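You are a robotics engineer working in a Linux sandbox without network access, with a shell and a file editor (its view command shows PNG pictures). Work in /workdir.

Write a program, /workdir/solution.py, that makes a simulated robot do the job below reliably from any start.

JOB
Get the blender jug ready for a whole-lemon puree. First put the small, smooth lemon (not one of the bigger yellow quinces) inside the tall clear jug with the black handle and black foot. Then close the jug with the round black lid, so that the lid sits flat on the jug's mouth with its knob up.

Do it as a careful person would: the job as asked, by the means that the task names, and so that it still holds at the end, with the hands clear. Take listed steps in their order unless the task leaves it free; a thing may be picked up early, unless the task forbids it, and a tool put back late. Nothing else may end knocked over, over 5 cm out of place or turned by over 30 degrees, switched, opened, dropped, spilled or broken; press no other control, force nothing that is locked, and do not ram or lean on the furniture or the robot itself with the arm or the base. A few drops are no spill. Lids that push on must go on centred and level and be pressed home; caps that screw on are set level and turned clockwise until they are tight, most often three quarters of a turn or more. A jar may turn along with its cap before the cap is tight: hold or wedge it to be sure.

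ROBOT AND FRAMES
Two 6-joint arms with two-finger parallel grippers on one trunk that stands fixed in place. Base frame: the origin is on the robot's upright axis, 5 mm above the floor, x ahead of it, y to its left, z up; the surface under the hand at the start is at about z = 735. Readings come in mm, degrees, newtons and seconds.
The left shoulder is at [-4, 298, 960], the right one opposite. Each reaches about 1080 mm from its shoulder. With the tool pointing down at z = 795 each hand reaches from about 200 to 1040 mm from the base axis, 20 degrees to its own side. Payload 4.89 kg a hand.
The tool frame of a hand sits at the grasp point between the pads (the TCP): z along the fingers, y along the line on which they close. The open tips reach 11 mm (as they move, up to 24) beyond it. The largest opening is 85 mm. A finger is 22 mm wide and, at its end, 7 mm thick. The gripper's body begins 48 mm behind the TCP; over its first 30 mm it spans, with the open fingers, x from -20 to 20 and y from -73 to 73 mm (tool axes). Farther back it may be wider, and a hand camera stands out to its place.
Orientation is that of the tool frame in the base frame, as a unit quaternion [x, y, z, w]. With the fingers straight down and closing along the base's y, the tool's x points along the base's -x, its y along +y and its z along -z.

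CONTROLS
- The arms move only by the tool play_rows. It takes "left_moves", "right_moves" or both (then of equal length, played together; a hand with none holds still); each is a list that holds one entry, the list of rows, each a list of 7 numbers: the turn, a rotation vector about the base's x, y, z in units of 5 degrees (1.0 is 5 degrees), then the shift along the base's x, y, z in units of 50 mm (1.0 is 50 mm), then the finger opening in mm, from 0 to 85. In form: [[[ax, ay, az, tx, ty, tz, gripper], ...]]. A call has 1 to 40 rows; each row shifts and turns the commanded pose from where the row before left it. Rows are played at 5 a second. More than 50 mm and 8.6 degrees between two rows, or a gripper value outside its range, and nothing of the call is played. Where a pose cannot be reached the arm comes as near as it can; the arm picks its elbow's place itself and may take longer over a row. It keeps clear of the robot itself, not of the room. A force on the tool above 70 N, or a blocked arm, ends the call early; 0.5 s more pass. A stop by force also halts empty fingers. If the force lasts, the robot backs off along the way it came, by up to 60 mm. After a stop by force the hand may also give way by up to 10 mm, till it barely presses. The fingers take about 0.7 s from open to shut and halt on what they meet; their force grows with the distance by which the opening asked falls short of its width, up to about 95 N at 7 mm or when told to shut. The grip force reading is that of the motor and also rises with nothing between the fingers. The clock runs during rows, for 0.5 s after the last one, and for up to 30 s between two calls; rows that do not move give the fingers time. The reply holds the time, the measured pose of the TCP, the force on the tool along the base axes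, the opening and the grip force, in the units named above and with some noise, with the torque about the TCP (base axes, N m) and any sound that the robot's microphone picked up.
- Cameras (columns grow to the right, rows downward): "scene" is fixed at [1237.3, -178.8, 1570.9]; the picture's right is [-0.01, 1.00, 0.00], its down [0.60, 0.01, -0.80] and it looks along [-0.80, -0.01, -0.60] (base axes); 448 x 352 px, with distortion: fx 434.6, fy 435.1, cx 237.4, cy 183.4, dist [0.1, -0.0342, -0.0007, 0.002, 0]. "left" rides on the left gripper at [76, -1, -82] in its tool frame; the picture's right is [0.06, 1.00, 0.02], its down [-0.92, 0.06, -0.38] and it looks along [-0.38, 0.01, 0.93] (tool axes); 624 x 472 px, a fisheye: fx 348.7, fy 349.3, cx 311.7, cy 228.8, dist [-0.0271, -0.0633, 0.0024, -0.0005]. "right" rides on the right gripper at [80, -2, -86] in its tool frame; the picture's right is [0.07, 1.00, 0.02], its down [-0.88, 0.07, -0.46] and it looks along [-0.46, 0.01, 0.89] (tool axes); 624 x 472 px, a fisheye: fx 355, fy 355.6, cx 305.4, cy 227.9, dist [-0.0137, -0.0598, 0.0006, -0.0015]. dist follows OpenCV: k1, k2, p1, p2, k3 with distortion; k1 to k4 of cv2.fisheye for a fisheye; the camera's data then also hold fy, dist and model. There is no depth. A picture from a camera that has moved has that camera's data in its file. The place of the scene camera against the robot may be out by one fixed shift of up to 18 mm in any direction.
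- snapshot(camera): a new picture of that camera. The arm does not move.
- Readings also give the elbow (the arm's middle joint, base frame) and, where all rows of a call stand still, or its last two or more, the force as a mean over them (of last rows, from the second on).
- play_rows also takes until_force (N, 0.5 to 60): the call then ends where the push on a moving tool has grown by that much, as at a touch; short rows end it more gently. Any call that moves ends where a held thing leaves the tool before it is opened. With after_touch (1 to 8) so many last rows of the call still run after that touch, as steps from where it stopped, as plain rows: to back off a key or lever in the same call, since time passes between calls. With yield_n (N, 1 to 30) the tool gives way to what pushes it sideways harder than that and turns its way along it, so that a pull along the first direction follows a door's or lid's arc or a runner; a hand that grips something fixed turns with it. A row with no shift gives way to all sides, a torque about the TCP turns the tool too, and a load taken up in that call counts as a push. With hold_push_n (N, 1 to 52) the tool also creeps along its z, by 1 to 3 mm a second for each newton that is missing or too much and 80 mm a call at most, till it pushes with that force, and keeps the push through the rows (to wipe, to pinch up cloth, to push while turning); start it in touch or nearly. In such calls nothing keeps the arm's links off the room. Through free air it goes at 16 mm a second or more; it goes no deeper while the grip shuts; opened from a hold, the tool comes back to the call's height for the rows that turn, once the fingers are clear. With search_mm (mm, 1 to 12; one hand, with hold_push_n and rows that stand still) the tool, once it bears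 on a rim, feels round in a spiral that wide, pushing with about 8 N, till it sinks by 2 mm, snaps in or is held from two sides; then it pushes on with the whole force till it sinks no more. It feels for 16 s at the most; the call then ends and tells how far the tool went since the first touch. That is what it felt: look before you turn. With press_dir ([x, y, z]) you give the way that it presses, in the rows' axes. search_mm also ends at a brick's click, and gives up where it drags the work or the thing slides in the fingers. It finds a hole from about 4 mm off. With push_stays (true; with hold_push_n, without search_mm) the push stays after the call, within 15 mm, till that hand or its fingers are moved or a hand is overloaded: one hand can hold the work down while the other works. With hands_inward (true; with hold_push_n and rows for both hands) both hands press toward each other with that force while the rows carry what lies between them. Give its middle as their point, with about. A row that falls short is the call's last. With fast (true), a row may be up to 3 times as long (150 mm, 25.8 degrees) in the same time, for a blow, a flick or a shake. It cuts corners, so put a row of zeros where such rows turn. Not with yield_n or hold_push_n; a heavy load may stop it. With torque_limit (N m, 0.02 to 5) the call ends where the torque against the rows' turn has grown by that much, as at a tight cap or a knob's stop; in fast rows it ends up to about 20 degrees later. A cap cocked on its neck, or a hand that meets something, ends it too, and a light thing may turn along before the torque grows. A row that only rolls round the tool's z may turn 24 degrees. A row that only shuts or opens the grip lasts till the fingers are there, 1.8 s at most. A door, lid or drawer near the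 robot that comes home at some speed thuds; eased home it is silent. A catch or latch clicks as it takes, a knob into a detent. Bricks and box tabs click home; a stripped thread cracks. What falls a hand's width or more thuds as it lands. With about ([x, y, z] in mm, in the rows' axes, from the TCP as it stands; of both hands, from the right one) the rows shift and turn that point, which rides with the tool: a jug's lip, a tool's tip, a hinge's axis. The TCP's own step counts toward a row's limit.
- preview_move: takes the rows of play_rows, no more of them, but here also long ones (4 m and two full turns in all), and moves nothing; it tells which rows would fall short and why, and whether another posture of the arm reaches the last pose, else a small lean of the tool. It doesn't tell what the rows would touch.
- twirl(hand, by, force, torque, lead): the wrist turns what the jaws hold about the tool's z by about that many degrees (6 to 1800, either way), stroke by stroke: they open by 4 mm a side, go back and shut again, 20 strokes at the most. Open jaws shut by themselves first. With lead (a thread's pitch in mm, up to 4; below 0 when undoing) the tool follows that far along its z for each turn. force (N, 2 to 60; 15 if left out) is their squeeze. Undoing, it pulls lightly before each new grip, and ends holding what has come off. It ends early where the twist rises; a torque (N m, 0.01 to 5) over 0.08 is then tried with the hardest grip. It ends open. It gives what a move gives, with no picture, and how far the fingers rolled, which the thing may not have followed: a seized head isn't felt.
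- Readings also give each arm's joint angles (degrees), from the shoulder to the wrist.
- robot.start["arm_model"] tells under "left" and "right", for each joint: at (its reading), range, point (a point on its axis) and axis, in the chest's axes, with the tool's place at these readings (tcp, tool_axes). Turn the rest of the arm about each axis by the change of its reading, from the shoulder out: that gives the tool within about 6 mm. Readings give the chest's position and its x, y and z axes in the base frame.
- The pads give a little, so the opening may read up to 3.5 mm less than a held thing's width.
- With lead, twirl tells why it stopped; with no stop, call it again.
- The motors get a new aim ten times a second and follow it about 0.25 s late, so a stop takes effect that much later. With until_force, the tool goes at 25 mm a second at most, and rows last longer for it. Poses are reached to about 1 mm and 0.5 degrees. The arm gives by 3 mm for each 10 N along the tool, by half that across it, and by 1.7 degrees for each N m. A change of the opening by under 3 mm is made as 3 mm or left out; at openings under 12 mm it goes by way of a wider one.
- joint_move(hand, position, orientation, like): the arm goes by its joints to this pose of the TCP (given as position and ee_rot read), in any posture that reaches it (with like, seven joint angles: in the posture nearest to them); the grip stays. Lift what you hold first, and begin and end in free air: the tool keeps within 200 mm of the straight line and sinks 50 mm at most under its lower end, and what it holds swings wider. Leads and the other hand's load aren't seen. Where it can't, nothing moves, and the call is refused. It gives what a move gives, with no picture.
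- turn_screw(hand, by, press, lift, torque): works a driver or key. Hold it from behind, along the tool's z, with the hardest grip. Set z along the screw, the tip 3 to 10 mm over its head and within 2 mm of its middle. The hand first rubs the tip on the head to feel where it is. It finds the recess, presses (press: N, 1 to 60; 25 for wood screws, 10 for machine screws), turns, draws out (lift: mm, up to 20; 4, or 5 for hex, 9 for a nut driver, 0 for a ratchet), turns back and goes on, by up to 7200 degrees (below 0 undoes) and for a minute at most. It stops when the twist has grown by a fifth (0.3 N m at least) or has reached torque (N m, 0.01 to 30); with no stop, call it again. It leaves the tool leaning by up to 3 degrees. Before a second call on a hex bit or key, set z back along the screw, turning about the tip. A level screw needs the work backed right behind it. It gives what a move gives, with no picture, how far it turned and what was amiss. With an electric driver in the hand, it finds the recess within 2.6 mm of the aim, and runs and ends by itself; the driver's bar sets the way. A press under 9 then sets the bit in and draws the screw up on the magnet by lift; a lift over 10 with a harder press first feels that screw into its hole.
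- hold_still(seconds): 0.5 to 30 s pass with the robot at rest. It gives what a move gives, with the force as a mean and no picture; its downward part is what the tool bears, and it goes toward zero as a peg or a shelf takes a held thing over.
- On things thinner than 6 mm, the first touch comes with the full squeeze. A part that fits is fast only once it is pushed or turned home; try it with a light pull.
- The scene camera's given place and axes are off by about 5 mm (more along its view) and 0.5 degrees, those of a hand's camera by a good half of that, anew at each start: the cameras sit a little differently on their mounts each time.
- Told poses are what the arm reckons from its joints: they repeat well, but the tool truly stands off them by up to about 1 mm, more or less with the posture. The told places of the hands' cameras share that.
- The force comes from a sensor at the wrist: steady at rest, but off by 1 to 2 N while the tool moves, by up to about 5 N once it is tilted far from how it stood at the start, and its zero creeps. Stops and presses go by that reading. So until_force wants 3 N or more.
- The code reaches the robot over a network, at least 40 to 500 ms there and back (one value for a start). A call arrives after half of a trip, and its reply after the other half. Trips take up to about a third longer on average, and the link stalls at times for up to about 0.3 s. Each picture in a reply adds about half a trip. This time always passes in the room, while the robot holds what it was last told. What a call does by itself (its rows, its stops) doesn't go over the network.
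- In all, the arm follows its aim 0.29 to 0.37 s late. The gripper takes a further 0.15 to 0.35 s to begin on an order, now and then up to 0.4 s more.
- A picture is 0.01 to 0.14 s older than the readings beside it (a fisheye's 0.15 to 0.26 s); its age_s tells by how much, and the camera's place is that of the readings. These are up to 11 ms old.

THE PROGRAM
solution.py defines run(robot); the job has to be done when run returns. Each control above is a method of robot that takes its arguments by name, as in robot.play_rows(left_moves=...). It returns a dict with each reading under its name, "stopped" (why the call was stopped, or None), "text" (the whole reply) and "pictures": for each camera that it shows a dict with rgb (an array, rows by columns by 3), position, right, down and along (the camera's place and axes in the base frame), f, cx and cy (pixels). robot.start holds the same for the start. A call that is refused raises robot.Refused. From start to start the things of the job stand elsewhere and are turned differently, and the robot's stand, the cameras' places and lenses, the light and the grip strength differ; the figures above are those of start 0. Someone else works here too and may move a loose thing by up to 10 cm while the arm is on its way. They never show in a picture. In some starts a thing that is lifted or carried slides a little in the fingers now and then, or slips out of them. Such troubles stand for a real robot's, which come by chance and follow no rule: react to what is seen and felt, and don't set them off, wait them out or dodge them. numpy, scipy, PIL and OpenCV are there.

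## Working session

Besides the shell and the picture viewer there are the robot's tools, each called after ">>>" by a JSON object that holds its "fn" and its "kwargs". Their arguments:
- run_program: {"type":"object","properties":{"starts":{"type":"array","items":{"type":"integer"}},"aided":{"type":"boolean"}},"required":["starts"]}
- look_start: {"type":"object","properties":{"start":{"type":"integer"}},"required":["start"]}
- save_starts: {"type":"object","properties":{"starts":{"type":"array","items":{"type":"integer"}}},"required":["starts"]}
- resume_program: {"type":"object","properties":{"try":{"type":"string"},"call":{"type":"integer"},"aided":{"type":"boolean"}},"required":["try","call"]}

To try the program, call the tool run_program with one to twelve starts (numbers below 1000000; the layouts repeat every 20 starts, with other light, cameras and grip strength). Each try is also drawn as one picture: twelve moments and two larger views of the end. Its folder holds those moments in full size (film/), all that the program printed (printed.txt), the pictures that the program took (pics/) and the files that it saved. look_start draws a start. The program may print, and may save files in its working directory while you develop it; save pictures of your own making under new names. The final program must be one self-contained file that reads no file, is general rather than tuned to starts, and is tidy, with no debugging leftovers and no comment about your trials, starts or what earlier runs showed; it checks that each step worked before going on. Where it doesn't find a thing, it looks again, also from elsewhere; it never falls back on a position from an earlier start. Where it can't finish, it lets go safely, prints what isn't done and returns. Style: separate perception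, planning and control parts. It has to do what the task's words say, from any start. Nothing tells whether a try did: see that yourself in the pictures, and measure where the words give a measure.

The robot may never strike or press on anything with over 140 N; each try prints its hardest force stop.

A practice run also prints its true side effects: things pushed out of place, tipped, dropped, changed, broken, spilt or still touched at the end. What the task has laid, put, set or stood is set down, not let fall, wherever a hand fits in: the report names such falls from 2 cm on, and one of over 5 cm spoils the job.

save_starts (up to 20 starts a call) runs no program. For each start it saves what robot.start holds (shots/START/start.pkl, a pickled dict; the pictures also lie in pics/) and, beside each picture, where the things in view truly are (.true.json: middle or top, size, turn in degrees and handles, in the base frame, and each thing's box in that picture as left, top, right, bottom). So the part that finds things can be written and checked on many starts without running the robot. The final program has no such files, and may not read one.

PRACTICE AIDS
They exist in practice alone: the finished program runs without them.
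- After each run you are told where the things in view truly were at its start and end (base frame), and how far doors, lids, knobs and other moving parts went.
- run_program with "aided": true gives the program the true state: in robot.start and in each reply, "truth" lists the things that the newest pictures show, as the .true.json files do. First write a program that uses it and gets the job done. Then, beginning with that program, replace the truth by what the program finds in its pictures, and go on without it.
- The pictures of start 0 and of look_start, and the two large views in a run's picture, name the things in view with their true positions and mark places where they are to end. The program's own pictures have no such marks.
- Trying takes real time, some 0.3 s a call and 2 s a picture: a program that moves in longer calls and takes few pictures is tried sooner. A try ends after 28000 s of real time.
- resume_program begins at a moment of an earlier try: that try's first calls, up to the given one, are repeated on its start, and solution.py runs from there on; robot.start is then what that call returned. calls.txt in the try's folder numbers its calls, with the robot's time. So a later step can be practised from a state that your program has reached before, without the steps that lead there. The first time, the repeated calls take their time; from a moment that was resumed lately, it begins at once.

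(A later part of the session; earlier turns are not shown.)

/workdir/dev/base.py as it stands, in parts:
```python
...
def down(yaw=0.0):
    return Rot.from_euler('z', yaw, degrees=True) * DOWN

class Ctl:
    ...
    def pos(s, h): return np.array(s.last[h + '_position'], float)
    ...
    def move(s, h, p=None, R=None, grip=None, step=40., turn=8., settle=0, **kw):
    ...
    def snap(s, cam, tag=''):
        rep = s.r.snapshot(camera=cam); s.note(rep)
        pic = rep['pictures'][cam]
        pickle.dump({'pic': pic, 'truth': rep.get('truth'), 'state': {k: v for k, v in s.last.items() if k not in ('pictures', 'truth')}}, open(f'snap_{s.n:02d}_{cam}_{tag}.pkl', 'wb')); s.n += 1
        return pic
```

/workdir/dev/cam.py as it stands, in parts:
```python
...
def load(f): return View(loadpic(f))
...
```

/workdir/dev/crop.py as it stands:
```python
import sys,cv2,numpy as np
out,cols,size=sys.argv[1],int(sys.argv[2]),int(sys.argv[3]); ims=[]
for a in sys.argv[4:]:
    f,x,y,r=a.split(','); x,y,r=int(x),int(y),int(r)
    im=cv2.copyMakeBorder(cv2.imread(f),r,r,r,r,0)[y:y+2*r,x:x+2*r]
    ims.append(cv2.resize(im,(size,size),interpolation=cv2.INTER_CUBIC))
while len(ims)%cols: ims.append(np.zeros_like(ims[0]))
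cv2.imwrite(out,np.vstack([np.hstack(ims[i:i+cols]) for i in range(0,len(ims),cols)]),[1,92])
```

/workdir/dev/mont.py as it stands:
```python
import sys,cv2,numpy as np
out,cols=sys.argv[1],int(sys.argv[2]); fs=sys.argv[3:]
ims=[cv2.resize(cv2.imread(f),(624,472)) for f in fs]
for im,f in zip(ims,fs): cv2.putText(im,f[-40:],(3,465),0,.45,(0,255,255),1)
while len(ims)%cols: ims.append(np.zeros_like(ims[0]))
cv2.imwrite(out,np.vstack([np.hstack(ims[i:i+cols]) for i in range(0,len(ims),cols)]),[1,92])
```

View /workdir/v/a.jpg

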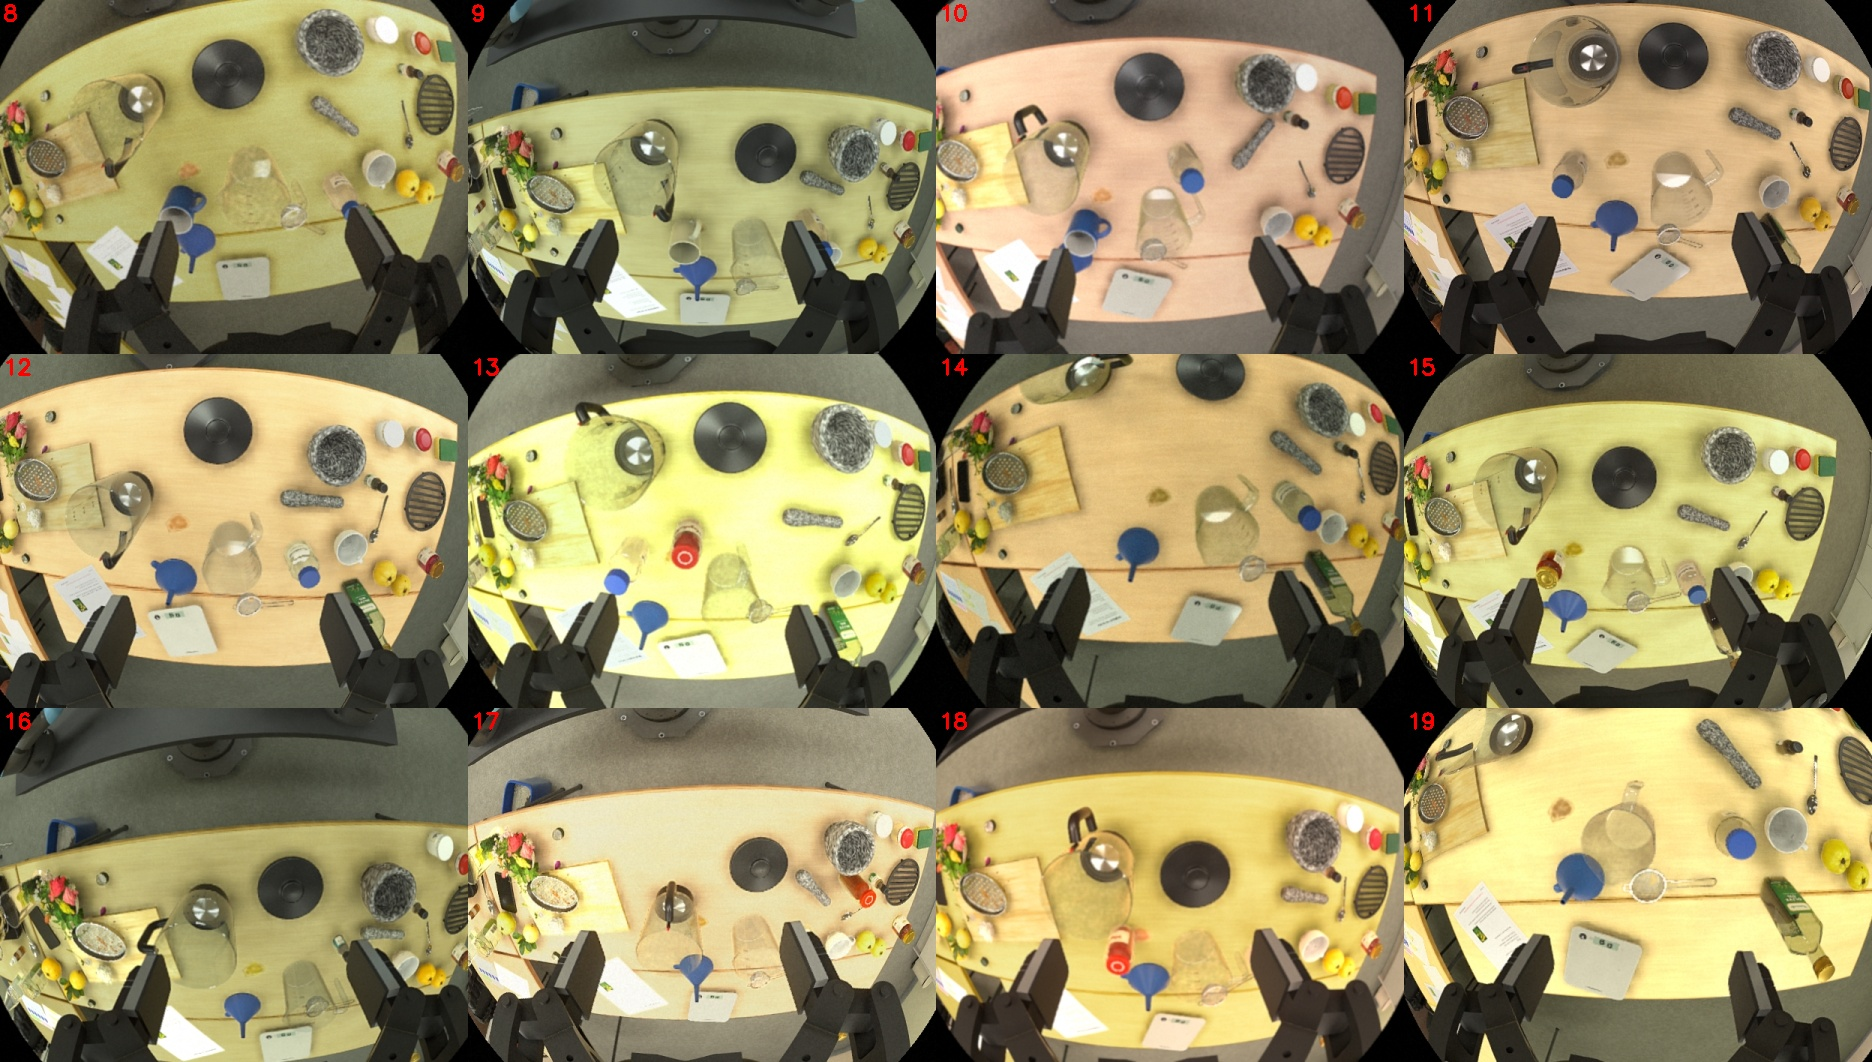

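```bash
cd /workdir; df -h . | tail -1; cat > dev/kin.py <<'EOF'

class Chain:
    def __init__(self, start, hand):
        model = start["arm_model"][hand]
        origin = np.array(start["chest position"], float)
        axes = np.array(start["chest axes"], float)
        self.used = [i for i, a in enumerate(model["axis"]) if np.linalg.norm(a) > 0.5]
        self.zero = np.radians(model["at"])[self.used]
        self.limits = np.radians(model["range"])[self.used]
        self.points = origin + np.array(model["point"], float)[self.used] @ axes
        self.axes = np.array(model["axis"], float)[self.used] @ axes
        self.tcp = origin + np.array(model["tcp"], float) @ axes
        self.tool = Rot.from_matrix((np.array(model["tool_axes"], float) @ axes).T)
    def forward(self, q):
        turn, shift = np.eye(3), np.zeros(3)
        points, axes = [], []
        for point, axis, angle in zip(self.points, self.axes, q - self.zero):
            points.append(turn @ point + shift); axes.append(turn @ axis)
            step = Rot.from_rotvec(axis * angle).as_matrix()
            shift = shift + turn @ (point - step @ point); turn = turn @ step
        tcp = turn @ self.tcp + shift
        return tcp, Rot.from_matrix(turn) * self.tool, np.vstack([np.cross(axes, tcp - np.array(points)).T / 300, np.array(axes).T])
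    def solve(self, p, R):
        q = self.zero.copy(); m = np.radians(8)
        for _ in range(60):
            tcp, tool, J = self.forward(q)
            e = np.r_[(p - tcp) / 300, (R * tool.inv()).as_rotvec()]
            if np.linalg.norm(e) < 2e-3: return q
            dq = np.linalg.solve(J.T @ J + 1e-3 * np.eye(6), J.T @ e)
            q = np.clip(q + dq * min(1, 0.3 / np.abs(dq).max()), self.limits[:, 0] + m, self.limits[:, 1] - m)
        return None
    def lean(self, target, yaw, offsets):
        out = (target - self.points[0]) * [1, 1, 0]; out = out / np.linalg.norm(out)
        for a in range(0, 61, 4):
            R = Rot.from_rotvec(np.cross(out, [0, 0, 1]) * np.radians(a)) * down(yaw)
            if all(self.solve(target + R.apply(o), R) is not None for o in offsets):
                if a: print('   # lean', a)
                return R
EOF
cat > dev/e4.py <<'EOF'

def show(c, *names):
    for n in names:
        t = c.truth.get(n)
        if t: print('   #', n, t['centre'], t['yaw'], t['tilt'], t['foot_top_z'])
def run(robot):
    c = Ctl(robot); K = {h: Chain(robot.start, h) for h in ('left', 'right')}
    L = lambda: np.array(c.truth['lemon']['centre']); LID = lambda: np.array(c.truth['blender lid']['centre'])
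    def jugaxis():
        J = c.truth['blender jug']; a = np.radians(J['yaw'])
        p = np.array(J['centre']) - (J['size'][0] - J['size'][1]*1.025) / 2 * np.array([np.cos(a), np.sin(a), 0]); p[2] = J['foot_top_z'][1]
        return p
    z0, z1 = c.truth['blender jug']['foot_top_z']; lt = c.truth['blender lid']['foot_top_z'][1]
    H = max(c.pos('left')[2], c.pos('right')[2])
    for x, y in ((340, 200), (620, 260)):
        c.move('left', [x, y, H], down()); c.move('right', [x, -y, H], down(), settle=1); c.snap('left', 'survey'); c.snap('right', 'survey')
    def look(h, T, yaw, offs, tag):
        R = K[h].lean(T(), yaw, offs)
        for o in offs:
            p = T() + R.apply(o)
            if o is offs[0]: c.move(h, [p[0], p[1], max(p[2], min(c.pos(h)[2], z0 + 330))], R)
            c.move(h, p, R, settle=1); c.snap(h, tag)
        return R
    far = K['right'].solve(jugaxis() + [0, 0, 130], down()) is None
    jh = 'left' if far else 'right'
    if not far: c.move('left', [420, 470, H], down())
    look(jh, jugaxis, 0, [(20, -70, -140), (20, 70, -140), (0, 0, -110)], 'jug')
    if far: c.move('left', [420, 470, H], down())
    look('right', L, 0, [(60, 60, -300), (60, -50, -260)], 'lemfar')
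    R = look('right', L, -48, [(0, 60, -170), (0, -60, -170), (0, 0, -85)], 'lem')
    D = c.truth['lemon']['size'][0]; show(c, 'lemon', 'leafy quince')
    R = K['right'].lean(L(), -48, [(0, 0, -85), (0, 0, -8)])
    c.move('right', L() + R.apply([0, 0, -70]), R, grip=min(85, D + 16))
    c.move('right', L() + R.apply([0, 0, -8]), R, until_force=6); c.snap('right', 'around')
    c.move('right', grip=D - 11, settle=1); c.snap('right', 'held'); show(c, 'lemon', 'leafy quince')
    c.move('right', c.pos('right') + 50 * np.array([-0.31, 0.85, 0.42]), step=8, settle=1); c.snap('right', 'held'); show(c, 'lemon', 'leafy quince')
    c.move('right', [*(c.pos('right')[:2] - [80 * far, 0]), z1 + 120], settle=3); c.snap('right', 'held'); show(c, 'lemon', 'leafy quince')
    if far:
        print(' ' * 2500); return
    c.move('right', jugaxis() + [0, 0, 120], down(0), settle=1); c.snap('right', 'heldjug'); show(c, 'lemon')
    c.move('right', jugaxis() + [0, 0, 60], down(0), settle=1); c.snap('right', 'heldjug'); jug = jugaxis()
    c.move('right', jug - [0, 0, 10], down(0), settle=1)
    c.move('right', jug - [0, 0, 140], down(0), until_force=3); c.snap('right', 'in'); show(c, 'lemon', 'blender jug')
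    print('   # depth', round(z1 - c.pos('right')[2], 1), 'width', c.truth['blender jug']['size'][1], c.last['right_opening'], 'moved', np.round(jugaxis() - jug, 1))
    c.move('right', c.pos('right') + [0, 0, 10], settle=1)
    c.move('right', grip=D + 4, settle=3)
    c.move('right', jug + [0, 0, 110], down(0), settle=1); c.snap('right', 'filled'); show(c, 'lemon', 'blender jug'); print('   # moved', np.round(jugaxis() - jug, 1))
    c.move('right', [jug[0], jug[1] - 300, z0 + 400], down(0), grip=85)
    look('left', jugaxis, 0, [(20, -70, -140), (20, 70, -140), (0, 0, -70)], 'filled')
    c.move('left', c.pos('left') + [0, 0, 70])
    look('left', LID, 0, [(20, -50, -300), (20, 70, -260), (0, 0, -120)], 'lid')
    lid = LID()
    c.move('left', [lid[0], lid[1], lt + 25], down(), grip=72, settle=1); c.snap('left', 'lidnear')
    c.move('left', [lid[0], lid[1], lt - 20], down(), until_force=4)
    print('   # touch', c.pos('left')[2] - lt)
    c.move('left', c.pos('left') + [0, 0, 7], settle=1)
    c.move('left', grip=0, settle=1)
    h = c.pos('left')[2] - z0
    c.move('left', [lid[0], lid[1], z1 + h + 90], settle=2); c.snap('left', 'heldlid'); show(c, 'blender lid')
    jug = jugaxis(); off = [0, 2, 4, 6][int(H * 10) % 4]; a = H * 7; print('   # offset', off); jug[:2] += off * np.array([np.cos(a), np.sin(a)])
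    c.move('left', [jug[0], jug[1], z1 + h + 90], settle=1)
    c.move('left', [jug[0], jug[1], z1 + h + 10], settle=1); c.snap('left', 'heldlid'); c.snap('right', 'heldlid')
    c.move('left', [jug[0], jug[1], z1 + h - 40], until_force=5); c.snap('left', 'on'); show(c, 'blender lid', 'blender jug'); print('   # sunk', round(z1 + h - c.pos('left')[2], 1), c.last['left_torque'])
    c.move('left', settle=8, hold_push_n=15); print('   # sunk', round(z1 + h - c.pos('left')[2], 1), c.last['left_torque'])
    c.move('left', grip=72, settle=1)
    c.move('left', c.pos('left') + [0, 0, 90], settle=1); c.snap('right', 'end'); c.snap('left', 'end'); show(c, 'blender lid', 'blender jug')
    print('   # end', np.round(LID() - jugaxis(), 1), c.truth['blender lid']['tilt'])
    print(' ' * 2500)
EOF
cat dev/base.py dev/kin.py dev/e4.py > solution.py
```

```text
/dev/vda        252G  1.6G   80G   2% /
```

>>> {"fn": "run_program", "kwargs": {"starts": [1,2,3,4,8,11,13,15,18,19], "aided": true}}

```text
start 1: the program ran to its end; ended at 47 s after 37 calls; force stops 0; side effects: lemon is still touched; picture: runs/006_start1/film.png
truly, at the start (base frame, mm): lemon middle [983.0, -331.0, 759.0], turned -93.0 degrees; blender jug middle [904.0, 205.0, 834.0], turned 178.0 degrees; blender lid middle [668.0, 297.0, 748.0], turned 174.0 degrees
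truly, at the end (base frame, mm): lemon middle [888.0, -288.0, 1052.0], turned -93.0 degrees; blender jug middle [904.0, 205.0, 834.0], turned 178.0 degrees; blender lid middle [668.0, 297.0, 748.0], turned 174.0 degrees; loose thyme stalk middle [898.0, -303.0, 740.0], turned -93.0 degrees; plastic stopper middle [914.0, -253.0, 743.0], turned -93.0 degrees; crumpled tissue middle [943.0, -193.0, 758.0]; mallow flower middle [730.0, -194.0, 787.0], turned -93.0 degrees; evening primrose flower middle [700.0, -208.0, 798.0], turned -92.0 degrees; wilted primrose flower middle [701.0, -278.0, 780.0], turned -108.0 degrees; lemon balm sprig middle [729.0, -241.0, 774.0], turned -92.0 degrees; quince middle [943.0, -445.0, 762.0], turned -172.0 degrees; thyme sprig middle [754.0, -238.0, 763.0], turned -92.0 degrees; oval grater middle [833.0, -169.0, 749.0], turned -105.0 degrees; rosemary sprig middle [717.0, -268.0, 767.0], turned -90.0 degrees; open primrose flower middle [657.0, -354.0, 818.0], turned -93.0 degrees; rosebud sprig middle [714.0, -272.0, 775.0], turned -92.0 degrees
truly, parts that move: soap dispenser pump slides from 0 (shut) to 13 (open) mm: -0 at the start, -0 to -0 on the way, -0 at the end; lid safety pin slides from 0 (shut) to 5 (open) mm: -0 at the start, -0 to -0 on the way, -0 at the end; spray button slides from 0 (shut) to 5 (open) mm: -0 at the start, -0 to -0 on the way, -0 at the end

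start 2: the program ran to its end; ended at 118 s after 82 calls; force stops 0; side effects: quince was pushed out of place; picture: runs/006_start2/film.png
truly, at the start (base frame, mm): lemon middle [723.0, -491.0, 785.0], turned -94.0 degrees; blender jug middle [528.0, 10.0, 862.0], turned 173.0 degrees; blender lid middle [411.0, 326.0, 774.0], turned -61.0 degrees
truly, at the end (base frame, mm): lemon middle [574.0, -9.0, 815.0], turned -46.0 degrees; blender jug middle [528.0, 10.0, 862.0], turned 176.0 degrees; blender lid middle [464.0, 312.0, 774.0], turned -59.0 degrees; lid safety pin middle [478.0, 13.0, 967.0], slid to -0.0 (shut 0.0, open 5.0); leafy quince middle [647.0, 38.0, 958.0], turned -56.0 degrees; body lotion pump bottle pump middle [756.0, 110.0, 957.0], slid to -0.0 (shut 0.0, open 13.0); body lotion pump bottle middle [766.0, 113.0, 844.0], turned 20.0 degrees; mallow flower middle [466.0, -348.0, 813.0], turned -94.0 degrees; evening primrose flower middle [435.0, -363.0, 825.0], turned -92.0 degrees; pink rose middle [406.0, -326.0, 828.0], turned -94.0 degrees; measuring jug middle [763.0, 256.0, 828.0], turned 127.0 degrees; red rose middle [385.0, -362.0, 831.0], turned -94.0 degrees; mint sprig middle [473.0, -358.0, 794.0], turned -95.0 degrees; oval grater middle [570.0, -322.0, 775.0], turned -106.0 degrees; thyme sprig middle [490.0, -394.0, 789.0], turned -92.0 degrees; lemon balm sprig middle [465.0, -396.0, 800.0], turned -93.0 degrees
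truly, parts that move: body lotion pump bottle pump slides from 0 (shut) to 13 (open) mm: -0 at the start, -0 to -0 on the way, -0 at the end; lid safety pin slides from 0 (shut) to 5 (open) mm: -0 at the start, -0 to 5.3 on the way, -0 at the end

start 3: the program ran to its end; ended at 119 s after 82 calls; force stops 2, the hardest at 87 N; side effects: herb bowl tipped; blender jug tipped; rosebud was pushed out of place; balm sprig was pushed out of place; red rose was pushed out of place; blender jug was pushed out of place; picture: runs/006_start3/film.png
truly, at the start (base frame, mm): lemon middle [681.0, -338.0, 741.0], turned -93.0 degrees; blender jug middle [479.0, 75.0, 809.0], turned -93.0 degrees; blender lid middle [491.0, 273.0, 732.0], turned -165.0 degrees; evening primrose flower middle [426.0, -231.0, 777.0], turned -91.0 degrees; mallow flower middle [453.0, -217.0, 766.0], turned -92.0 degrees; pink rose middle [401.0, -198.0, 781.0], turned -93.0 degrees; red rose middle [383.0, -231.0, 783.0], turned -93.0 degrees; screw cap middle [648.0, 516.0, 828.0], turned -70.0 degrees; wilted primrose flower middle [427.0, -292.0, 761.0], turned -104.0 degrees; open primrose flower middle [389.0, -361.0, 794.0], turned -93.0 degrees; lemon balm sprig middle [453.0, -259.0, 755.0], turned -92.0 degrees; thyme sprig middle [475.0, -256.0, 746.0], turned -92.0 degrees; mint sprig middle [459.0, -225.0, 751.0], turned -93.0 degrees; measuring jug middle [698.0, 333.0, 786.0], turned 100.0 degrees; short yarrow sprig middle [395.0, -220.0, 747.0], turned -93.0 degrees; rosemary sprig middle [442.0, -283.0, 748.0], turned -92.0 degrees
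truly, at the end (base frame, mm): lemon middle [573.0, -576.0, 739.0], turned -114.0 degrees; blender jug middle [505.0, -435.0, 770.0], turned 177.0 degrees; blender lid middle [439.0, -84.0, 739.0], turned -106.0 degrees; pink rose middle [482.0, -207.0, 770.0], turned 166.0 degrees; evening primrose flower middle [474.0, -245.0, 776.0], turned -132.0 degrees; short yarrow sprig middle [426.0, -218.0, 774.0], turned -103.0 degrees; clover sprig middle [423.0, -234.0, 762.0], turned -102.0 degrees; pink yarrow sprig middle [411.0, -270.0, 778.0], turned -104.0 degrees; mint sprig middle [476.0, -224.0, 735.0], turned -95.0 degrees; thyme sprig middle [492.0, -250.0, 735.0], turned -87.0 degrees; patterned bowl middle [437.0, -248.0, 744.0], turned -101.0 degrees; oval grater middle [545.0, -193.0, 734.0], turned -104.0 degrees; rose petal middle [471.0, -159.0, 720.0], turned -93.0 degrees; lemon balm sprig middle [472.0, -253.0, 739.0], turned -87.0 degrees; white yarrow sprig middle [446.0, -302.0, 750.0], turned -83.0 degrees; bottle cap middle [365.0, -120.0, 727.0], turned 135.0 degrees
truly, parts that move: lid safety pin slides from 0 (shut) to 5 (open) mm: -0 at the start, -0 to -0 on the way, -0 at the end; spray button slides from 0 (shut) to 5 (open) mm: -0 at the start, -0 to -0 on the way, -0 at the end

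start 4: the program ran to its end; ended at 117 s after 82 calls; force stops 0; side effects: none; picture: runs/006_start4/film.png
truly, at the start (base frame, mm): lemon middle [790.0, -366.0, 856.0], turned -90.0 degrees; blender jug middle [513.0, 110.0, 934.0], turned -2.0 degrees; blender lid middle [459.0, 385.0, 845.0], turned 179.0 degrees; pink rose middle [463.0, -221.0, 901.0], turned -90.0 degrees; red rose middle [444.0, -259.0, 904.0], turned -90.0 degrees; evening primrose flower middle [494.0, -256.0, 897.0], turned -89.0 degrees
truly, at the end (base frame, mm): lemon middle [465.0, 119.0, 885.0], turned -42.0 degrees; blender jug middle [513.0, 110.0, 934.0], turned -2.0 degrees; blender lid middle [487.0, 110.0, 1051.0], turned 179.0 degrees; pink rose middle [463.0, -221.0, 901.0], turned -90.0 degrees; red rose middle [444.0, -259.0, 904.0], turned -90.0 degrees; evening primrose flower middle [494.0, -256.0, 897.0], turned -89.0 degrees; mallow flower middle [524.0, -240.0, 885.0], turned -90.0 degrees; body lotion pump bottle pump middle [825.0, 74.0, 1043.0], slid to -0.0 (shut 0.0, open 14.0); short yarrow sprig middle [457.0, -246.0, 862.0], turned -90.0 degrees; mint sprig middle [532.0, -249.0, 866.0], turned -91.0 degrees; clover sprig middle [461.0, -264.0, 856.0], turned -90.0 degrees; wilted primrose flower middle [499.0, -327.0, 879.0], turned -101.0 degrees; pink yarrow sprig middle [445.0, -307.0, 864.0], turned -90.0 degrees; thyme sprig middle [551.0, -284.0, 860.0], turned -88.0 degrees; lemon balm sprig middle [526.0, -288.0, 872.0], turned -89.0 degrees; white yarrow sprig middle [465.0, -324.0, 873.0], turned -88.0 degrees
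truly, parts that move: body lotion pump bottle pump slides from 0 (shut) to 14 (open) mm: -0 at the start, -0 to -0 on the way, -0 at the end; lid safety pin slides from 0 (shut) to 5 (open) mm: -0 at the start, -0 to -0 on the way, -0 at the end; spray button slides from 0 (shut) to 5 (open) mm: -0 at the start, -0 to -0 on the way, -0 at the end

start 8: the program ran to its end; ended at 135 s after 82 calls; force stops 0; side effects: none; picture: runs/006_start8/film.png
truly, at the start (base frame, mm): lemon middle [795.0, -258.0, 739.0], turned -86.0 degrees; blender jug middle [566.0, 184.0, 808.0], turned -16.0 degrees; blender lid middle [516.0, 370.0, 730.0], turned 138.0 degrees; pink rose middle [498.0, -150.0, 779.0], turned -86.0 degrees; red rose middle [484.0, -184.0, 781.0], turned -86.0 degrees; evening primrose flower middle [527.0, -179.0, 776.0], turned -85.0 degrees; measuring jug middle [727.0, 420.0, 787.0], turned 73.0 degrees; short yarrow sprig middle [494.0, -172.0, 745.0], turned -86.0 degrees; mint sprig middle [560.0, -170.0, 749.0], turned -87.0 degrees; pink yarrow sprig middle [487.0, -226.0, 746.0], turned -86.0 degrees; open primrose flower middle [505.0, -314.0, 793.0], turned -86.0 degrees; white yarrow sprig middle [506.0, -241.0, 754.0], turned -84.0 degrees; thyme sprig middle [579.0, -200.0, 743.0], turned -86.0 degrees; mortar middle [454.0, 554.0, 754.0], turned -99.0 degrees; lemon balm sprig middle [557.0, -205.0, 753.0], turned -85.0 degrees; patterned bowl middle [528.0, -202.0, 736.0], turned -86.0 degrees
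truly, at the end (base frame, mm): lemon middle [562.0, 176.0, 766.0], turned -3.0 degrees; blender jug middle [564.0, 184.0, 808.0], turned -16.0 degrees; blender lid middle [536.0, 193.0, 918.0], turned 137.0 degrees; pink rose middle [498.0, -150.0, 779.0], turned -86.0 degrees; evening primrose flower middle [527.0, -179.0, 776.0], turned -85.0 degrees; red rose middle [484.0, -184.0, 781.0], turned -86.0 degrees; mallow flower middle [553.0, -163.0, 765.0], turned -85.0 degrees; mint sprig middle [560.0, -171.0, 749.0], turned -87.0 degrees; short yarrow sprig middle [494.0, -172.0, 745.0], turned -86.0 degrees; wilted primrose flower middle [536.0, -241.0, 760.0], turned -99.0 degrees; clover sprig middle [499.0, -188.0, 739.0], turned -86.0 degrees; thyme sprig middle [579.0, -200.0, 743.0], turned -85.0 degrees; lemon balm sprig middle [557.0, -205.0, 753.0], turned -85.0 degrees; mug middle [785.0, 253.0, 757.0], turned 112.0 degrees; pink yarrow sprig middle [487.0, -226.0, 746.0], turned -86.0 degrees; measuring jug middle [727.0, 420.0, 787.0], turned 73.0 degrees
truly, parts that move: spray button slides from 0 (shut) to 5 (open) mm: -0 at the start, -0 to -0 on the way, -0 at the end; lid safety pin slides from 0 (shut) to 5 (open) mm: -0 at the start, -0 to -0 on the way, -0 at the end

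start 11: the program ran to its end; ended at 113 s after 82 calls; force stops 2, the hardest at 84 N; side effects: herb bowl tipped; blender jug tipped; clover was pushed out of place; red rose was pushed out of place; pink rose was pushed out of place; stopper was pushed out of place; picture: runs/006_start11/film.png
truly, at the start (base frame, mm): lemon middle [691.0, -438.0, 708.0], turned -95.0 degrees; blender jug middle [465.0, 41.0, 778.0], turned -90.0 degrees; blender lid middle [465.0, 226.0, 698.0], turned -81.0 degrees; lid safety pin middle [465.0, -5.0, 873.0], slid to -0.0 (shut 0.0, open 5.0); crumpled tissue middle [658.0, -309.0, 708.0]; plastic stopper middle [630.0, -365.0, 695.0], turned -95.0 degrees; loose thyme stalk middle [613.0, -410.0, 692.0], turned -95.0 degrees; mallow flower middle [462.0, -304.0, 734.0], turned -95.0 degrees; oval grater middle [557.0, -285.0, 699.0], turned -107.0 degrees; screw cap middle [703.0, 2.0, 795.0], turned -177.0 degrees; evening primrose flower middle [433.0, -317.0, 745.0], turned -93.0 degrees; chopping board middle [601.0, -252.0, 685.0], turned -88.0 degrees; leafy quince middle [727.0, -474.0, 724.0], turned -95.0 degrees; lemon balm sprig middle [460.0, -347.0, 722.0], turned -94.0 degrees; thyme sprig middle [483.0, -346.0, 712.0], turned -94.0 degrees; pink rose middle [408.0, -283.0, 748.0], turned -95.0 degrees
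truly, at the end (base frame, mm): lemon middle [793.0, -382.0, 721.0], turned 104.0 degrees; blender jug middle [700.0, -383.0, 737.0], turned -101.0 degrees; blender lid middle [476.0, 162.0, 698.0], turned -81.0 degrees; rose petal middle [480.0, -194.0, 686.0], turned -130.0 degrees; bottle cap middle [402.0, -214.0, 688.0], turned -95.0 degrees; pink rose middle [460.0, -279.0, 692.0], turned -89.0 degrees; pink yarrow sprig middle [371.0, -305.0, 720.0], turned 162.0 degrees; evening primrose flower middle [480.0, -308.0, 694.0], turned -121.0 degrees; mallow flower middle [411.0, -50.0, 682.0], turned -151.0 degrees; red rose middle [456.0, -322.0, 695.0], turned -73.0 degrees; oval grater middle [560.0, -300.0, 699.0], turned -110.0 degrees; clover sprig middle [396.0, -325.0, 696.0], turned 174.0 degrees; chopping board middle [600.0, -248.0, 685.0], turned -88.0 degrees; screw cap middle [703.0, 2.0, 795.0], turned -177.0 degrees; short yarrow sprig middle [410.0, -320.0, 690.0], turned 178.0 degrees; white yarrow sprig middle [384.0, -390.0, 733.0], turned -84.0 degrees
truly, parts that move: lid safety pin slides from 0 (shut) to 5 (open) mm: -0 at the start, -0 to -0 on the way, -0 at the end; spray button slides from 0 (shut) to 4 (open) mm: -0 at the start, -0 to -0 on the way, -0 at the end

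start 13: the program ran to its end; ended at 127 s after 82 calls; force stops 0; side effects: herb bowl tipped; blender jug tipped; bottle cap on the floor; white yarrow was pushed out of place; clover was pushed out of place; mint sprig was pushed out of place; picture: runs/006_start13/film.png
truly, at the start (base frame, mm): lemon middle [796.0, -267.0, 760.0], turned -85.0 degrees; blender jug middle [466.0, 159.0, 827.0], turned -145.0 degrees; blender lid middle [453.0, 343.0, 750.0], turned -9.0 degrees; jar lid middle [648.0, 275.0, 851.0], turned -86.0 degrees; screw cap middle [703.0, 155.0, 867.0], turned 167.0 degrees; pink rose middle [503.0, -168.0, 799.0], turned -85.0 degrees; red rose middle [489.0, -202.0, 802.0], turned -85.0 degrees; evening primrose flower middle [532.0, -196.0, 795.0], turned -83.0 degrees; jam jar middle [648.0, 275.0, 792.0], turned -86.0 degrees; mallow flower middle [557.0, -179.0, 785.0], turned -86.0 degrees; open primrose flower middle [513.0, -329.0, 813.0], turned -85.0 degrees; short yarrow sprig middle [500.0, -190.0, 765.0], turned -85.0 degrees; mint sprig middle [564.0, -187.0, 768.0], turned -86.0 degrees; peppermint sprig middle [502.0, -323.0, 801.0], turned -85.0 degrees; mixing beaker middle [509.0, -325.0, 812.0], turned -147.0 degrees; pink yarrow sprig middle [493.0, -243.0, 766.0], turned -85.0 degrees
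truly, at the end (base frame, mm): lemon middle [775.0, -279.0, 758.0], turned 26.0 degrees; blender jug middle [702.0, -193.0, 808.0], turned -71.0 degrees; blender lid middle [530.0, -60.0, 758.0], turned -19.0 degrees; red rose middle [584.0, -231.0, 792.0], turned -69.0 degrees; pink rose middle [558.0, -266.0, 798.0], turned 52.0 degrees; screw cap middle [703.0, 155.0, 867.0], turned 167.0 degrees; short yarrow sprig middle [535.0, -222.0, 790.0], turned -121.0 degrees; pink yarrow sprig middle [498.0, -261.0, 785.0], turned -139.0 degrees; evening primrose flower middle [579.0, -264.0, 786.0], turned -101.0 degrees; rose petal middle [567.0, -119.0, 739.0], turned -85.0 degrees; clover sprig middle [524.0, -232.0, 766.0], turned -115.0 degrees; open primrose flower middle [512.0, -330.0, 813.0], turned -85.0 degrees; mint sprig middle [590.0, -236.0, 759.0], turned -116.0 degrees; thyme sprig middle [589.0, -267.0, 761.0], turned -101.0 degrees; patterned bowl middle [538.0, -243.0, 762.0], turned -78.0 degrees; peppermint sprig middle [501.0, -324.0, 801.0], turned -85.0 degrees
truly, parts that move: lid safety pin slides from 0 (shut) to 5 (open) mm: -0 at the start, -0 to -0 on the way, -0 at the end; spray button slides from 0 (shut) to 5 (open) mm: -0 at the start, -0 to -0 on the way, -0 at the end

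start 15: the program ran to its end; ended at 121 s after 82 calls; force stops 0; side effects: quince tipped; quince was pushed out of place; quince was dropped, not set down; picture: runs/006_start15/film.png
truly, at the start (base frame, mm): lemon middle [762.0, -461.0, 728.0], turned -93.0 degrees; blender jug middle [555.0, 41.0, 802.0], turned -10.0 degrees; blender lid middle [565.0, 257.0, 717.0], turned 163.0 degrees; evening primrose flower middle [483.0, -340.0, 767.0], turned -92.0 degrees; mallow flower middle [513.0, -326.0, 755.0], turned -93.0 degrees; pink rose middle [455.0, -305.0, 769.0], turned -94.0 degrees; red rose middle [435.0, -340.0, 772.0], turned -93.0 degrees; open primrose flower middle [440.0, -483.0, 786.0], turned -93.0 degrees
truly, at the end (base frame, mm): lemon middle [531.0, 71.0, 755.0], turned -65.0 degrees; blender jug middle [555.0, 41.0, 802.0], turned -10.0 degrees; blender lid middle [565.0, 258.0, 717.0], turned 165.0 degrees; lid safety pin middle [603.0, 32.0, 903.0], slid to -0.0 (shut 0.0, open 5.0); leafy quince middle [706.0, 89.0, 748.0], turned -85.0 degrees; lid middle [785.0, 49.0, 785.0], turned 147.0 degrees; pink rose middle [455.0, -305.0, 769.0], turned -94.0 degrees; evening primrose flower middle [483.0, -340.0, 767.0], turned -92.0 degrees; honey jar middle [785.0, 49.0, 743.0], turned 147.0 degrees; mallow flower middle [513.0, -326.0, 755.0], turned -93.0 degrees; red rose middle [435.0, -340.0, 772.0], turned -93.0 degrees; mint sprig middle [520.0, -336.0, 737.0], turned -94.0 degrees; short yarrow sprig middle [448.0, -328.0, 733.0], turned -93.0 degrees; thyme sprig middle [537.0, -370.0, 731.0], turned -92.0 degrees; clover sprig middle [451.0, -346.0, 728.0], turned -93.0 degrees; wilted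 primrose flower middle [483.0, -408.0, 749.0], turned -102.0 degrees
truly, parts that move: spray button slides from 0 (shut) to 4 (open) mm: -0 at the start, -0 to -0 on the way, -0 at the end; lid safety pin slides from 0 (shut) to 5 (open) mm: -0 at the start, -0 to -0 on the way, -0 at the end

start 18: the program ran to its end; ended at 104 s after 82 calls; force stops 0; side effects: quince tipped; quince was pushed out of place; picture: runs/006_start18/film.png
truly, at the start (base frame, mm): lemon middle [759.0, -480.0, 772.0], turned -94.0 degrees; blender jug middle [515.0, 55.0, 848.0], turned -176.0 degrees; blender lid middle [595.0, 248.0, 761.0], turned 85.0 degrees
truly, at the end (base frame, mm): lemon middle [527.0, 53.0, 803.0], turned -69.0 degrees; blender jug middle [525.0, 55.0, 848.0], turned -176.0 degrees; blender lid middle [600.0, 323.0, 761.0], turned 85.0 degrees; lid safety pin middle [475.0, 51.0, 952.0], slid to -0.0 (shut 0.0, open 5.0); leafy quince middle [648.0, 59.0, 943.0], turned -74.0 degrees; jar lid middle [752.0, 70.0, 860.0], turned -37.0 degrees; jam jar middle [752.0, 70.0, 801.0], turned -37.0 degrees; pink rose middle [446.0, -317.0, 814.0], turned -94.0 degrees; mallow flower middle [505.0, -339.0, 800.0], turned -94.0 degrees; evening primrose flower middle [474.0, -353.0, 812.0], turned -92.0 degrees; red rose middle [425.0, -353.0, 817.0], turned -94.0 degrees; mint sprig middle [512.0, -349.0, 781.0], turned -95.0 degrees; measuring jug middle [804.0, 267.0, 811.0], turned 84.0 degrees; short yarrow sprig middle [439.0, -341.0, 777.0], turned -94.0 degrees; thyme sprig middle [529.0, -384.0, 776.0], turned -92.0 degrees; clover sprig middle [441.0, -359.0, 772.0], turned -94.0 degrees
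truly, parts that move: lid safety pin slides from 0 (shut) to 5 (open) mm: -0 at the start, -0 to -0 on the way, -0 at the end; spray button slides from 0 (shut) to 5 (open) mm: -0 at the start, -0 to -0 on the way, -0 at the end

start 19: the program ran to its end; ended at 111 s after 82 calls; force stops 0; side effects: quince tipped; quince was pushed out of place; blender jug was pushed out of place; blender jug is still touched; picture: runs/006_start19/film.png
truly, at the start (base frame, mm): lemon middle [718.0, -277.0, 697.0], turned -83.0 degrees; blender jug middle [453.0, 96.0, 765.0], turned -83.0 degrees; blender lid middle [352.0, 292.0, 688.0], turned 102.0 degrees; lid middle [750.0, 660.0, 925.0], turned -83.0 degrees; screw cap middle [637.0, 542.0, 780.0], turned -106.0 degrees; measuring jug middle [637.0, 369.0, 733.0], turned 168.0 degrees; stock bottle middle [637.0, 542.0, 728.0], turned -106.0 degrees; lid safety pin middle [458.0, 53.0, 856.0], slid to -0.0 (shut 0.0, open 5.0); olive oil bottle middle [750.0, 660.0, 800.0], turned -83.0 degrees; tea strainer middle [752.0, 450.0, 690.0], turned -87.0 degrees; pestle middle [500.0, 533.0, 689.0], turned -133.0 degrees; lid middle [465.0, 636.0, 737.0], turned -143.0 degrees; funnel middle [762.0, 261.0, 723.0], turned -61.0 degrees; evening primrose flower middle [450.0, -213.0, 733.0], turned -82.0 degrees; pink rose middle [423.0, -193.0, 736.0], turned -86.0 degrees; teacup middle [622.0, 652.0, 698.0], turned 60.0 degrees
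truly, at the end (base frame, mm): lemon middle [449.0, 94.0, 805.0], turned -9.0 degrees; blender jug middle [452.0, 94.0, 847.0], turned -80.0 degrees; blender lid middle [445.0, 271.0, 688.0], turned 104.0 degrees; lid safety pin middle [460.0, 50.0, 938.0], slid to -0.0 (shut 0.0, open 5.0); bottle cap middle [401.0, -121.0, 678.0], turned -83.0 degrees; rose petal middle [483.0, -135.0, 676.0], turned -83.0 degrees; pink rose middle [423.0, -193.0, 736.0], turned -86.0 degrees; red rose middle [408.0, -220.0, 738.0], turned -83.0 degrees; evening primrose flower middle [450.0, -212.0, 733.0], turned -82.0 degrees; chopping board middle [593.0, -113.0, 675.0], turned -76.0 degrees; mallow flower middle [475.0, -195.0, 722.0], turned -84.0 degrees; oval grater middle [559.0, -153.0, 689.0], turned -95.0 degrees; measuring jug middle [637.0, 369.0, 733.0], turned 168.0 degrees; wilted primrose flower middle [462.0, -273.0, 717.0], turned -97.0 degrees; open primrose flower middle [435.0, -346.0, 750.0], turned -83.0 degrees; short yarrow sprig middle [418.0, -207.0, 703.0], turned -83.0 degrees
truly, parts that move: lid safety pin slides from 0 (shut) to 5 (open) mm: -0 at the start, -0 to -0 on the way, -0 at the end; spray button slides from 0 (shut) to 5 (open) mm: -0 at the start, -0 to -0 on the way, -0 at the end
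```

```bash
cd /workdir
for s in 1 2 3 4 8 11 13 15 18 19; do echo "== $s"; grep -E '# (lemon|leafy)' runs/006_start$s/printed.txt | head -8 | awk '{$1="";print}' | sed 's/\.0//g; s/leafy quince/Q/; s/lemon/L/; s/\[[0-9]*, [0-9]*\]$//' | paste -sd'|' | tr -d ' ' ;  grep -E '# (depth|moved|offset|sunk|end|lean|touch)' runs/006_start$s/printed.txt | tr -s ' ' | paste -sd' '; grep 'right to None' runs/006_start$s/printed.txt | sed 's/.*F /F /; s/stop.*//' | paste -sd' '; done
```

```text
== 1
L[983,-331,759]-931|Q[1022,-369,775]-931|L[983,-331,759]-930|Q[1022,-369,775]-941|L[968,-288,779]-930|Q[1023,-368,775]-951|L[888,-288,1052]-930|Q[1023,-368,775]-951
 # lean 8  # lean 4  # lean 12  # lean 4
F [-0.1, -0.3, 2.6] open 56.0 20.0 
== 2
L[723,-491,785]-941|Q[763,-529,802]-941|L[723,-491,785]-941|Q[763,-529,802]-941|L[723,-491,785]-941|Q[763,-529,802]-941|L[723,-491,785]-941|Q[763,-529,802]-941
 # depth 88.7 width 146.0 58.9 moved [0.1 1.4 0. ]  # moved [0.1 1.4 0. ]  # touch 0.10000000000002274  # offset 0  # sunk 40.4 [0.09, 0.09, 0.02]  # sunk 92.4 [0.01, 0.06, 0.03]  # end [ -90.6 303.9 -198. ] 0
F [1.3, -0.2, 1.9] open 59.3 22.2  F [0.1, 0.2, -0.1] open 68.8 0.0 
== 3
L[681,-338,741]-931|Q[717,-371,757]-931|L[681,-338,741]-945|Q[718,-372,757]-931|L[666,-296,760]-957|Q[719,-372,757]-961|L[666,-296,1016]-957|Q[719,-372,757]-961
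 # depth 45.7 width 128.0 48.0 moved [0. 0. 1.]  # moved [ -0.4 0. 144. ]  # lean 16  # touch 2.0  # offset 2  # sunk -57.2 [-0.97, 0.35, 0.01]  # sunk -56.5 [-0.93, 0.35, -0.03]  # end [ -89.4 352.2 -140. ] 7
F [-1.5, 0.5, 4.3] open 48.3 15.5  F [-0.1, 0.9, -0.6] open 54.0 0.0 
== 4
L[790,-366,856]-900|Q[832,-402,873]-901|L[789,-365,855]-9019|Q[842,-407,873]-921|L[774,-322,874]-9019|Q[842,-407,873]-921|L[774,-322,1153]-9019|Q[842,-407,873]-921
 # depth 88.9 width 146.0 60.3 moved [1. 0. 0.]  # moved [0. 0. 0.]  # touch 0.2999999999999545  # offset 0  # sunk 13.6 [0.02, -0.06, 0.01]  # sunk 13.6 [0.11, 0.05, 0.01]  # end [ 0.7 -0.9 8. ] 0
F [-0.4, 0.1, 4.3] open 60.0 32.7  F [-0.6, -0.8, -0.1] open 68.7 0.1 
== 8
L[795,-258,739]-861|Q[834,-287,755]-861|L[794,-256,738]-8519|Q[837,-289,755]-881|L[778,-214,758]-8520|Q[837,-289,755]-881|L[778,-214,1015]-8520|Q[837,-289,755]-881
 # depth 41.9 width 129.0 54.0 moved [-1. 0. 0.]  # moved [-1. 0. 0.]  # touch 2.3999999999999773  # offset 6  # sunk 4.6 [-0.08, -0.11, 0.02]  # sunk 5.9 [0.25, 0.29, 0.05]  # end [-5.5 2.6 13. ] 6
F [-1.0, 0.9, 3.7] open 54.0 28.9  F [-1.1, -0.1, -0.4] open 57.2 0.1 
== 11
L[691,-438,708]-951|Q[727,-474,724]-951|L[689,-437,707]-9519|Q[732,-478,724]-971|L[674,-394,727]-9519|Q[732,-478,724]-971|L[674,-395,987]-9619|Q[732,-478,724]-971
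 # depth 50.6 width 132.0 51.1 moved [0. 0. 0.]  # moved [ 0.6 -1. 148. ]  # lean 16  # touch 1.7000000000000455  # offset 0  # sunk -55.9 [-3.22, 0.16, -0.09]  # sunk -55.9 [-3.24, 0.17, -0.1]  # end [-228.6 521.6 -153. ] 0
F [0.2, 0.2, 3.1] open 52.8 27.3  F [-0.4, -0.6, -1.1] open 56.8 0.0 
== 13
L[796,-267,760]-851|Q[836,-295,775]-851|L[795,-267,759]-8319|Q[838,-296,775]-891|L[794,-241,771]-9135|Q[839,-296,775]-891|L[770,-269,758]1650|Q[836,-300,775]-811
 # depth 46.3 width 126.0 44.4 moved [0. 1. 0.]  # moved [ 0. 0. 145.]  # lean 16  # touch 2.7999999999999545  # offset 4  # sunk -84.9 [-4.58, -0.71, 0.14]  # sunk -68.6 [-3.64, -0.96, 0.22]  # end [-164.4 110.9 -178. ] 8
F [-0.5, -0.1, 3.0] open 52.0 20.1  F [0.5, -0.4, 0.5] open 52.0 0.1 
== 15
L[762,-461,728]-932|Q[800,-498,744]-931|L[763,-461,727]-937|Q[803,-497,744]-931|L[748,-419,747]-937|Q[789,-454,764]-922|L[747,-418,1019]-937|Q[788,-453,1036]-922
 # depth 4.9 width 140.0 57.7 moved [20.1 -1.6 18. ]  # moved [0. 0. 0.]  # touch 1.2000000000000455  # offset 2  # sunk 39.7 [-0.02, -0.04, 0.02]  # sunk 70.0 [-0.08, -0.02, 0.01]  # end [ 35.4 212.5 -191. ] 0
F [0.2, 0.3, 4.3] open 58.5 19.5  F [0.3, -0.1, -0.7] open 66.3 0.1 
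== 18
L[759,-480,772]-941|Q[799,-519,789]-941|L[758,-479,770]-9518|Q[802,-518,789]-878|L[742,-436,790]-9518|Q[786,-475,808]-878|L[741,-435,1075]-10417|Q[786,-474,1083]-878
 # depth 58.3 width 144.0 57.2 moved [13. 0.1 0. ]  # moved [10. 0. 0.]  # touch 9.600000000000023  # offset 0  # sunk 39.6 [-0.03, 0.0, 0.02]  # sunk 88.8 [0.07, 0.01, 0.02]  # end [ 48.9 266.2 -196. ] 0
F [0.2, 0.8, 3.2] open 58.4 26.6  F [0.6, 0.0, 0.7] open 68.0 0.1 
== 19
L[718,-277,697]-831|Q[758,-303,713]-831|L[715,-274,696]-8116|Q[763,-301,701]-6839|L[700,-232,716]-8217|Q[763,-301,701]-6839|L[700,-231,971]-8217|Q[763,-301,701]-6839
 # depth 40.4 width 127.0 52.5 moved [0. 0. 0.]  # moved [0. 1. 0.]  # touch -19.700000000000045  # offset 6  # sunk 39.8 [-0.03, -0.11, 0.02]  # sunk 82.3 [-0.26, 0.13, -0.01]  # end [ -2.9 153.9 -256. ] 0
F [-0.4, 0.2, 3.0] open 52.5 32.3  F [-1.4, 0.5, 6.3] open 60.1 0.2 
```

```bash
cd /workdir; python3 - <<'EOF'
import pickle,glob,cv2,numpy as np
rows=[]
for s in (2,15,4):
    fs=sorted(glob.glob(f'runs/006_start{s}/snap*_around.pkl')+glob.glob(f'runs/006_start{s}/snap*_held.pkl'))
    rows.append(np.hstack([pickle.load(open(f,'rb'))['pic']['rgb'][172:,90:530,::-1] for f in fs]))
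cv2.imwrite('v/a.jpg',np.vstack(rows))
EOF
```

```text
(no output)
```

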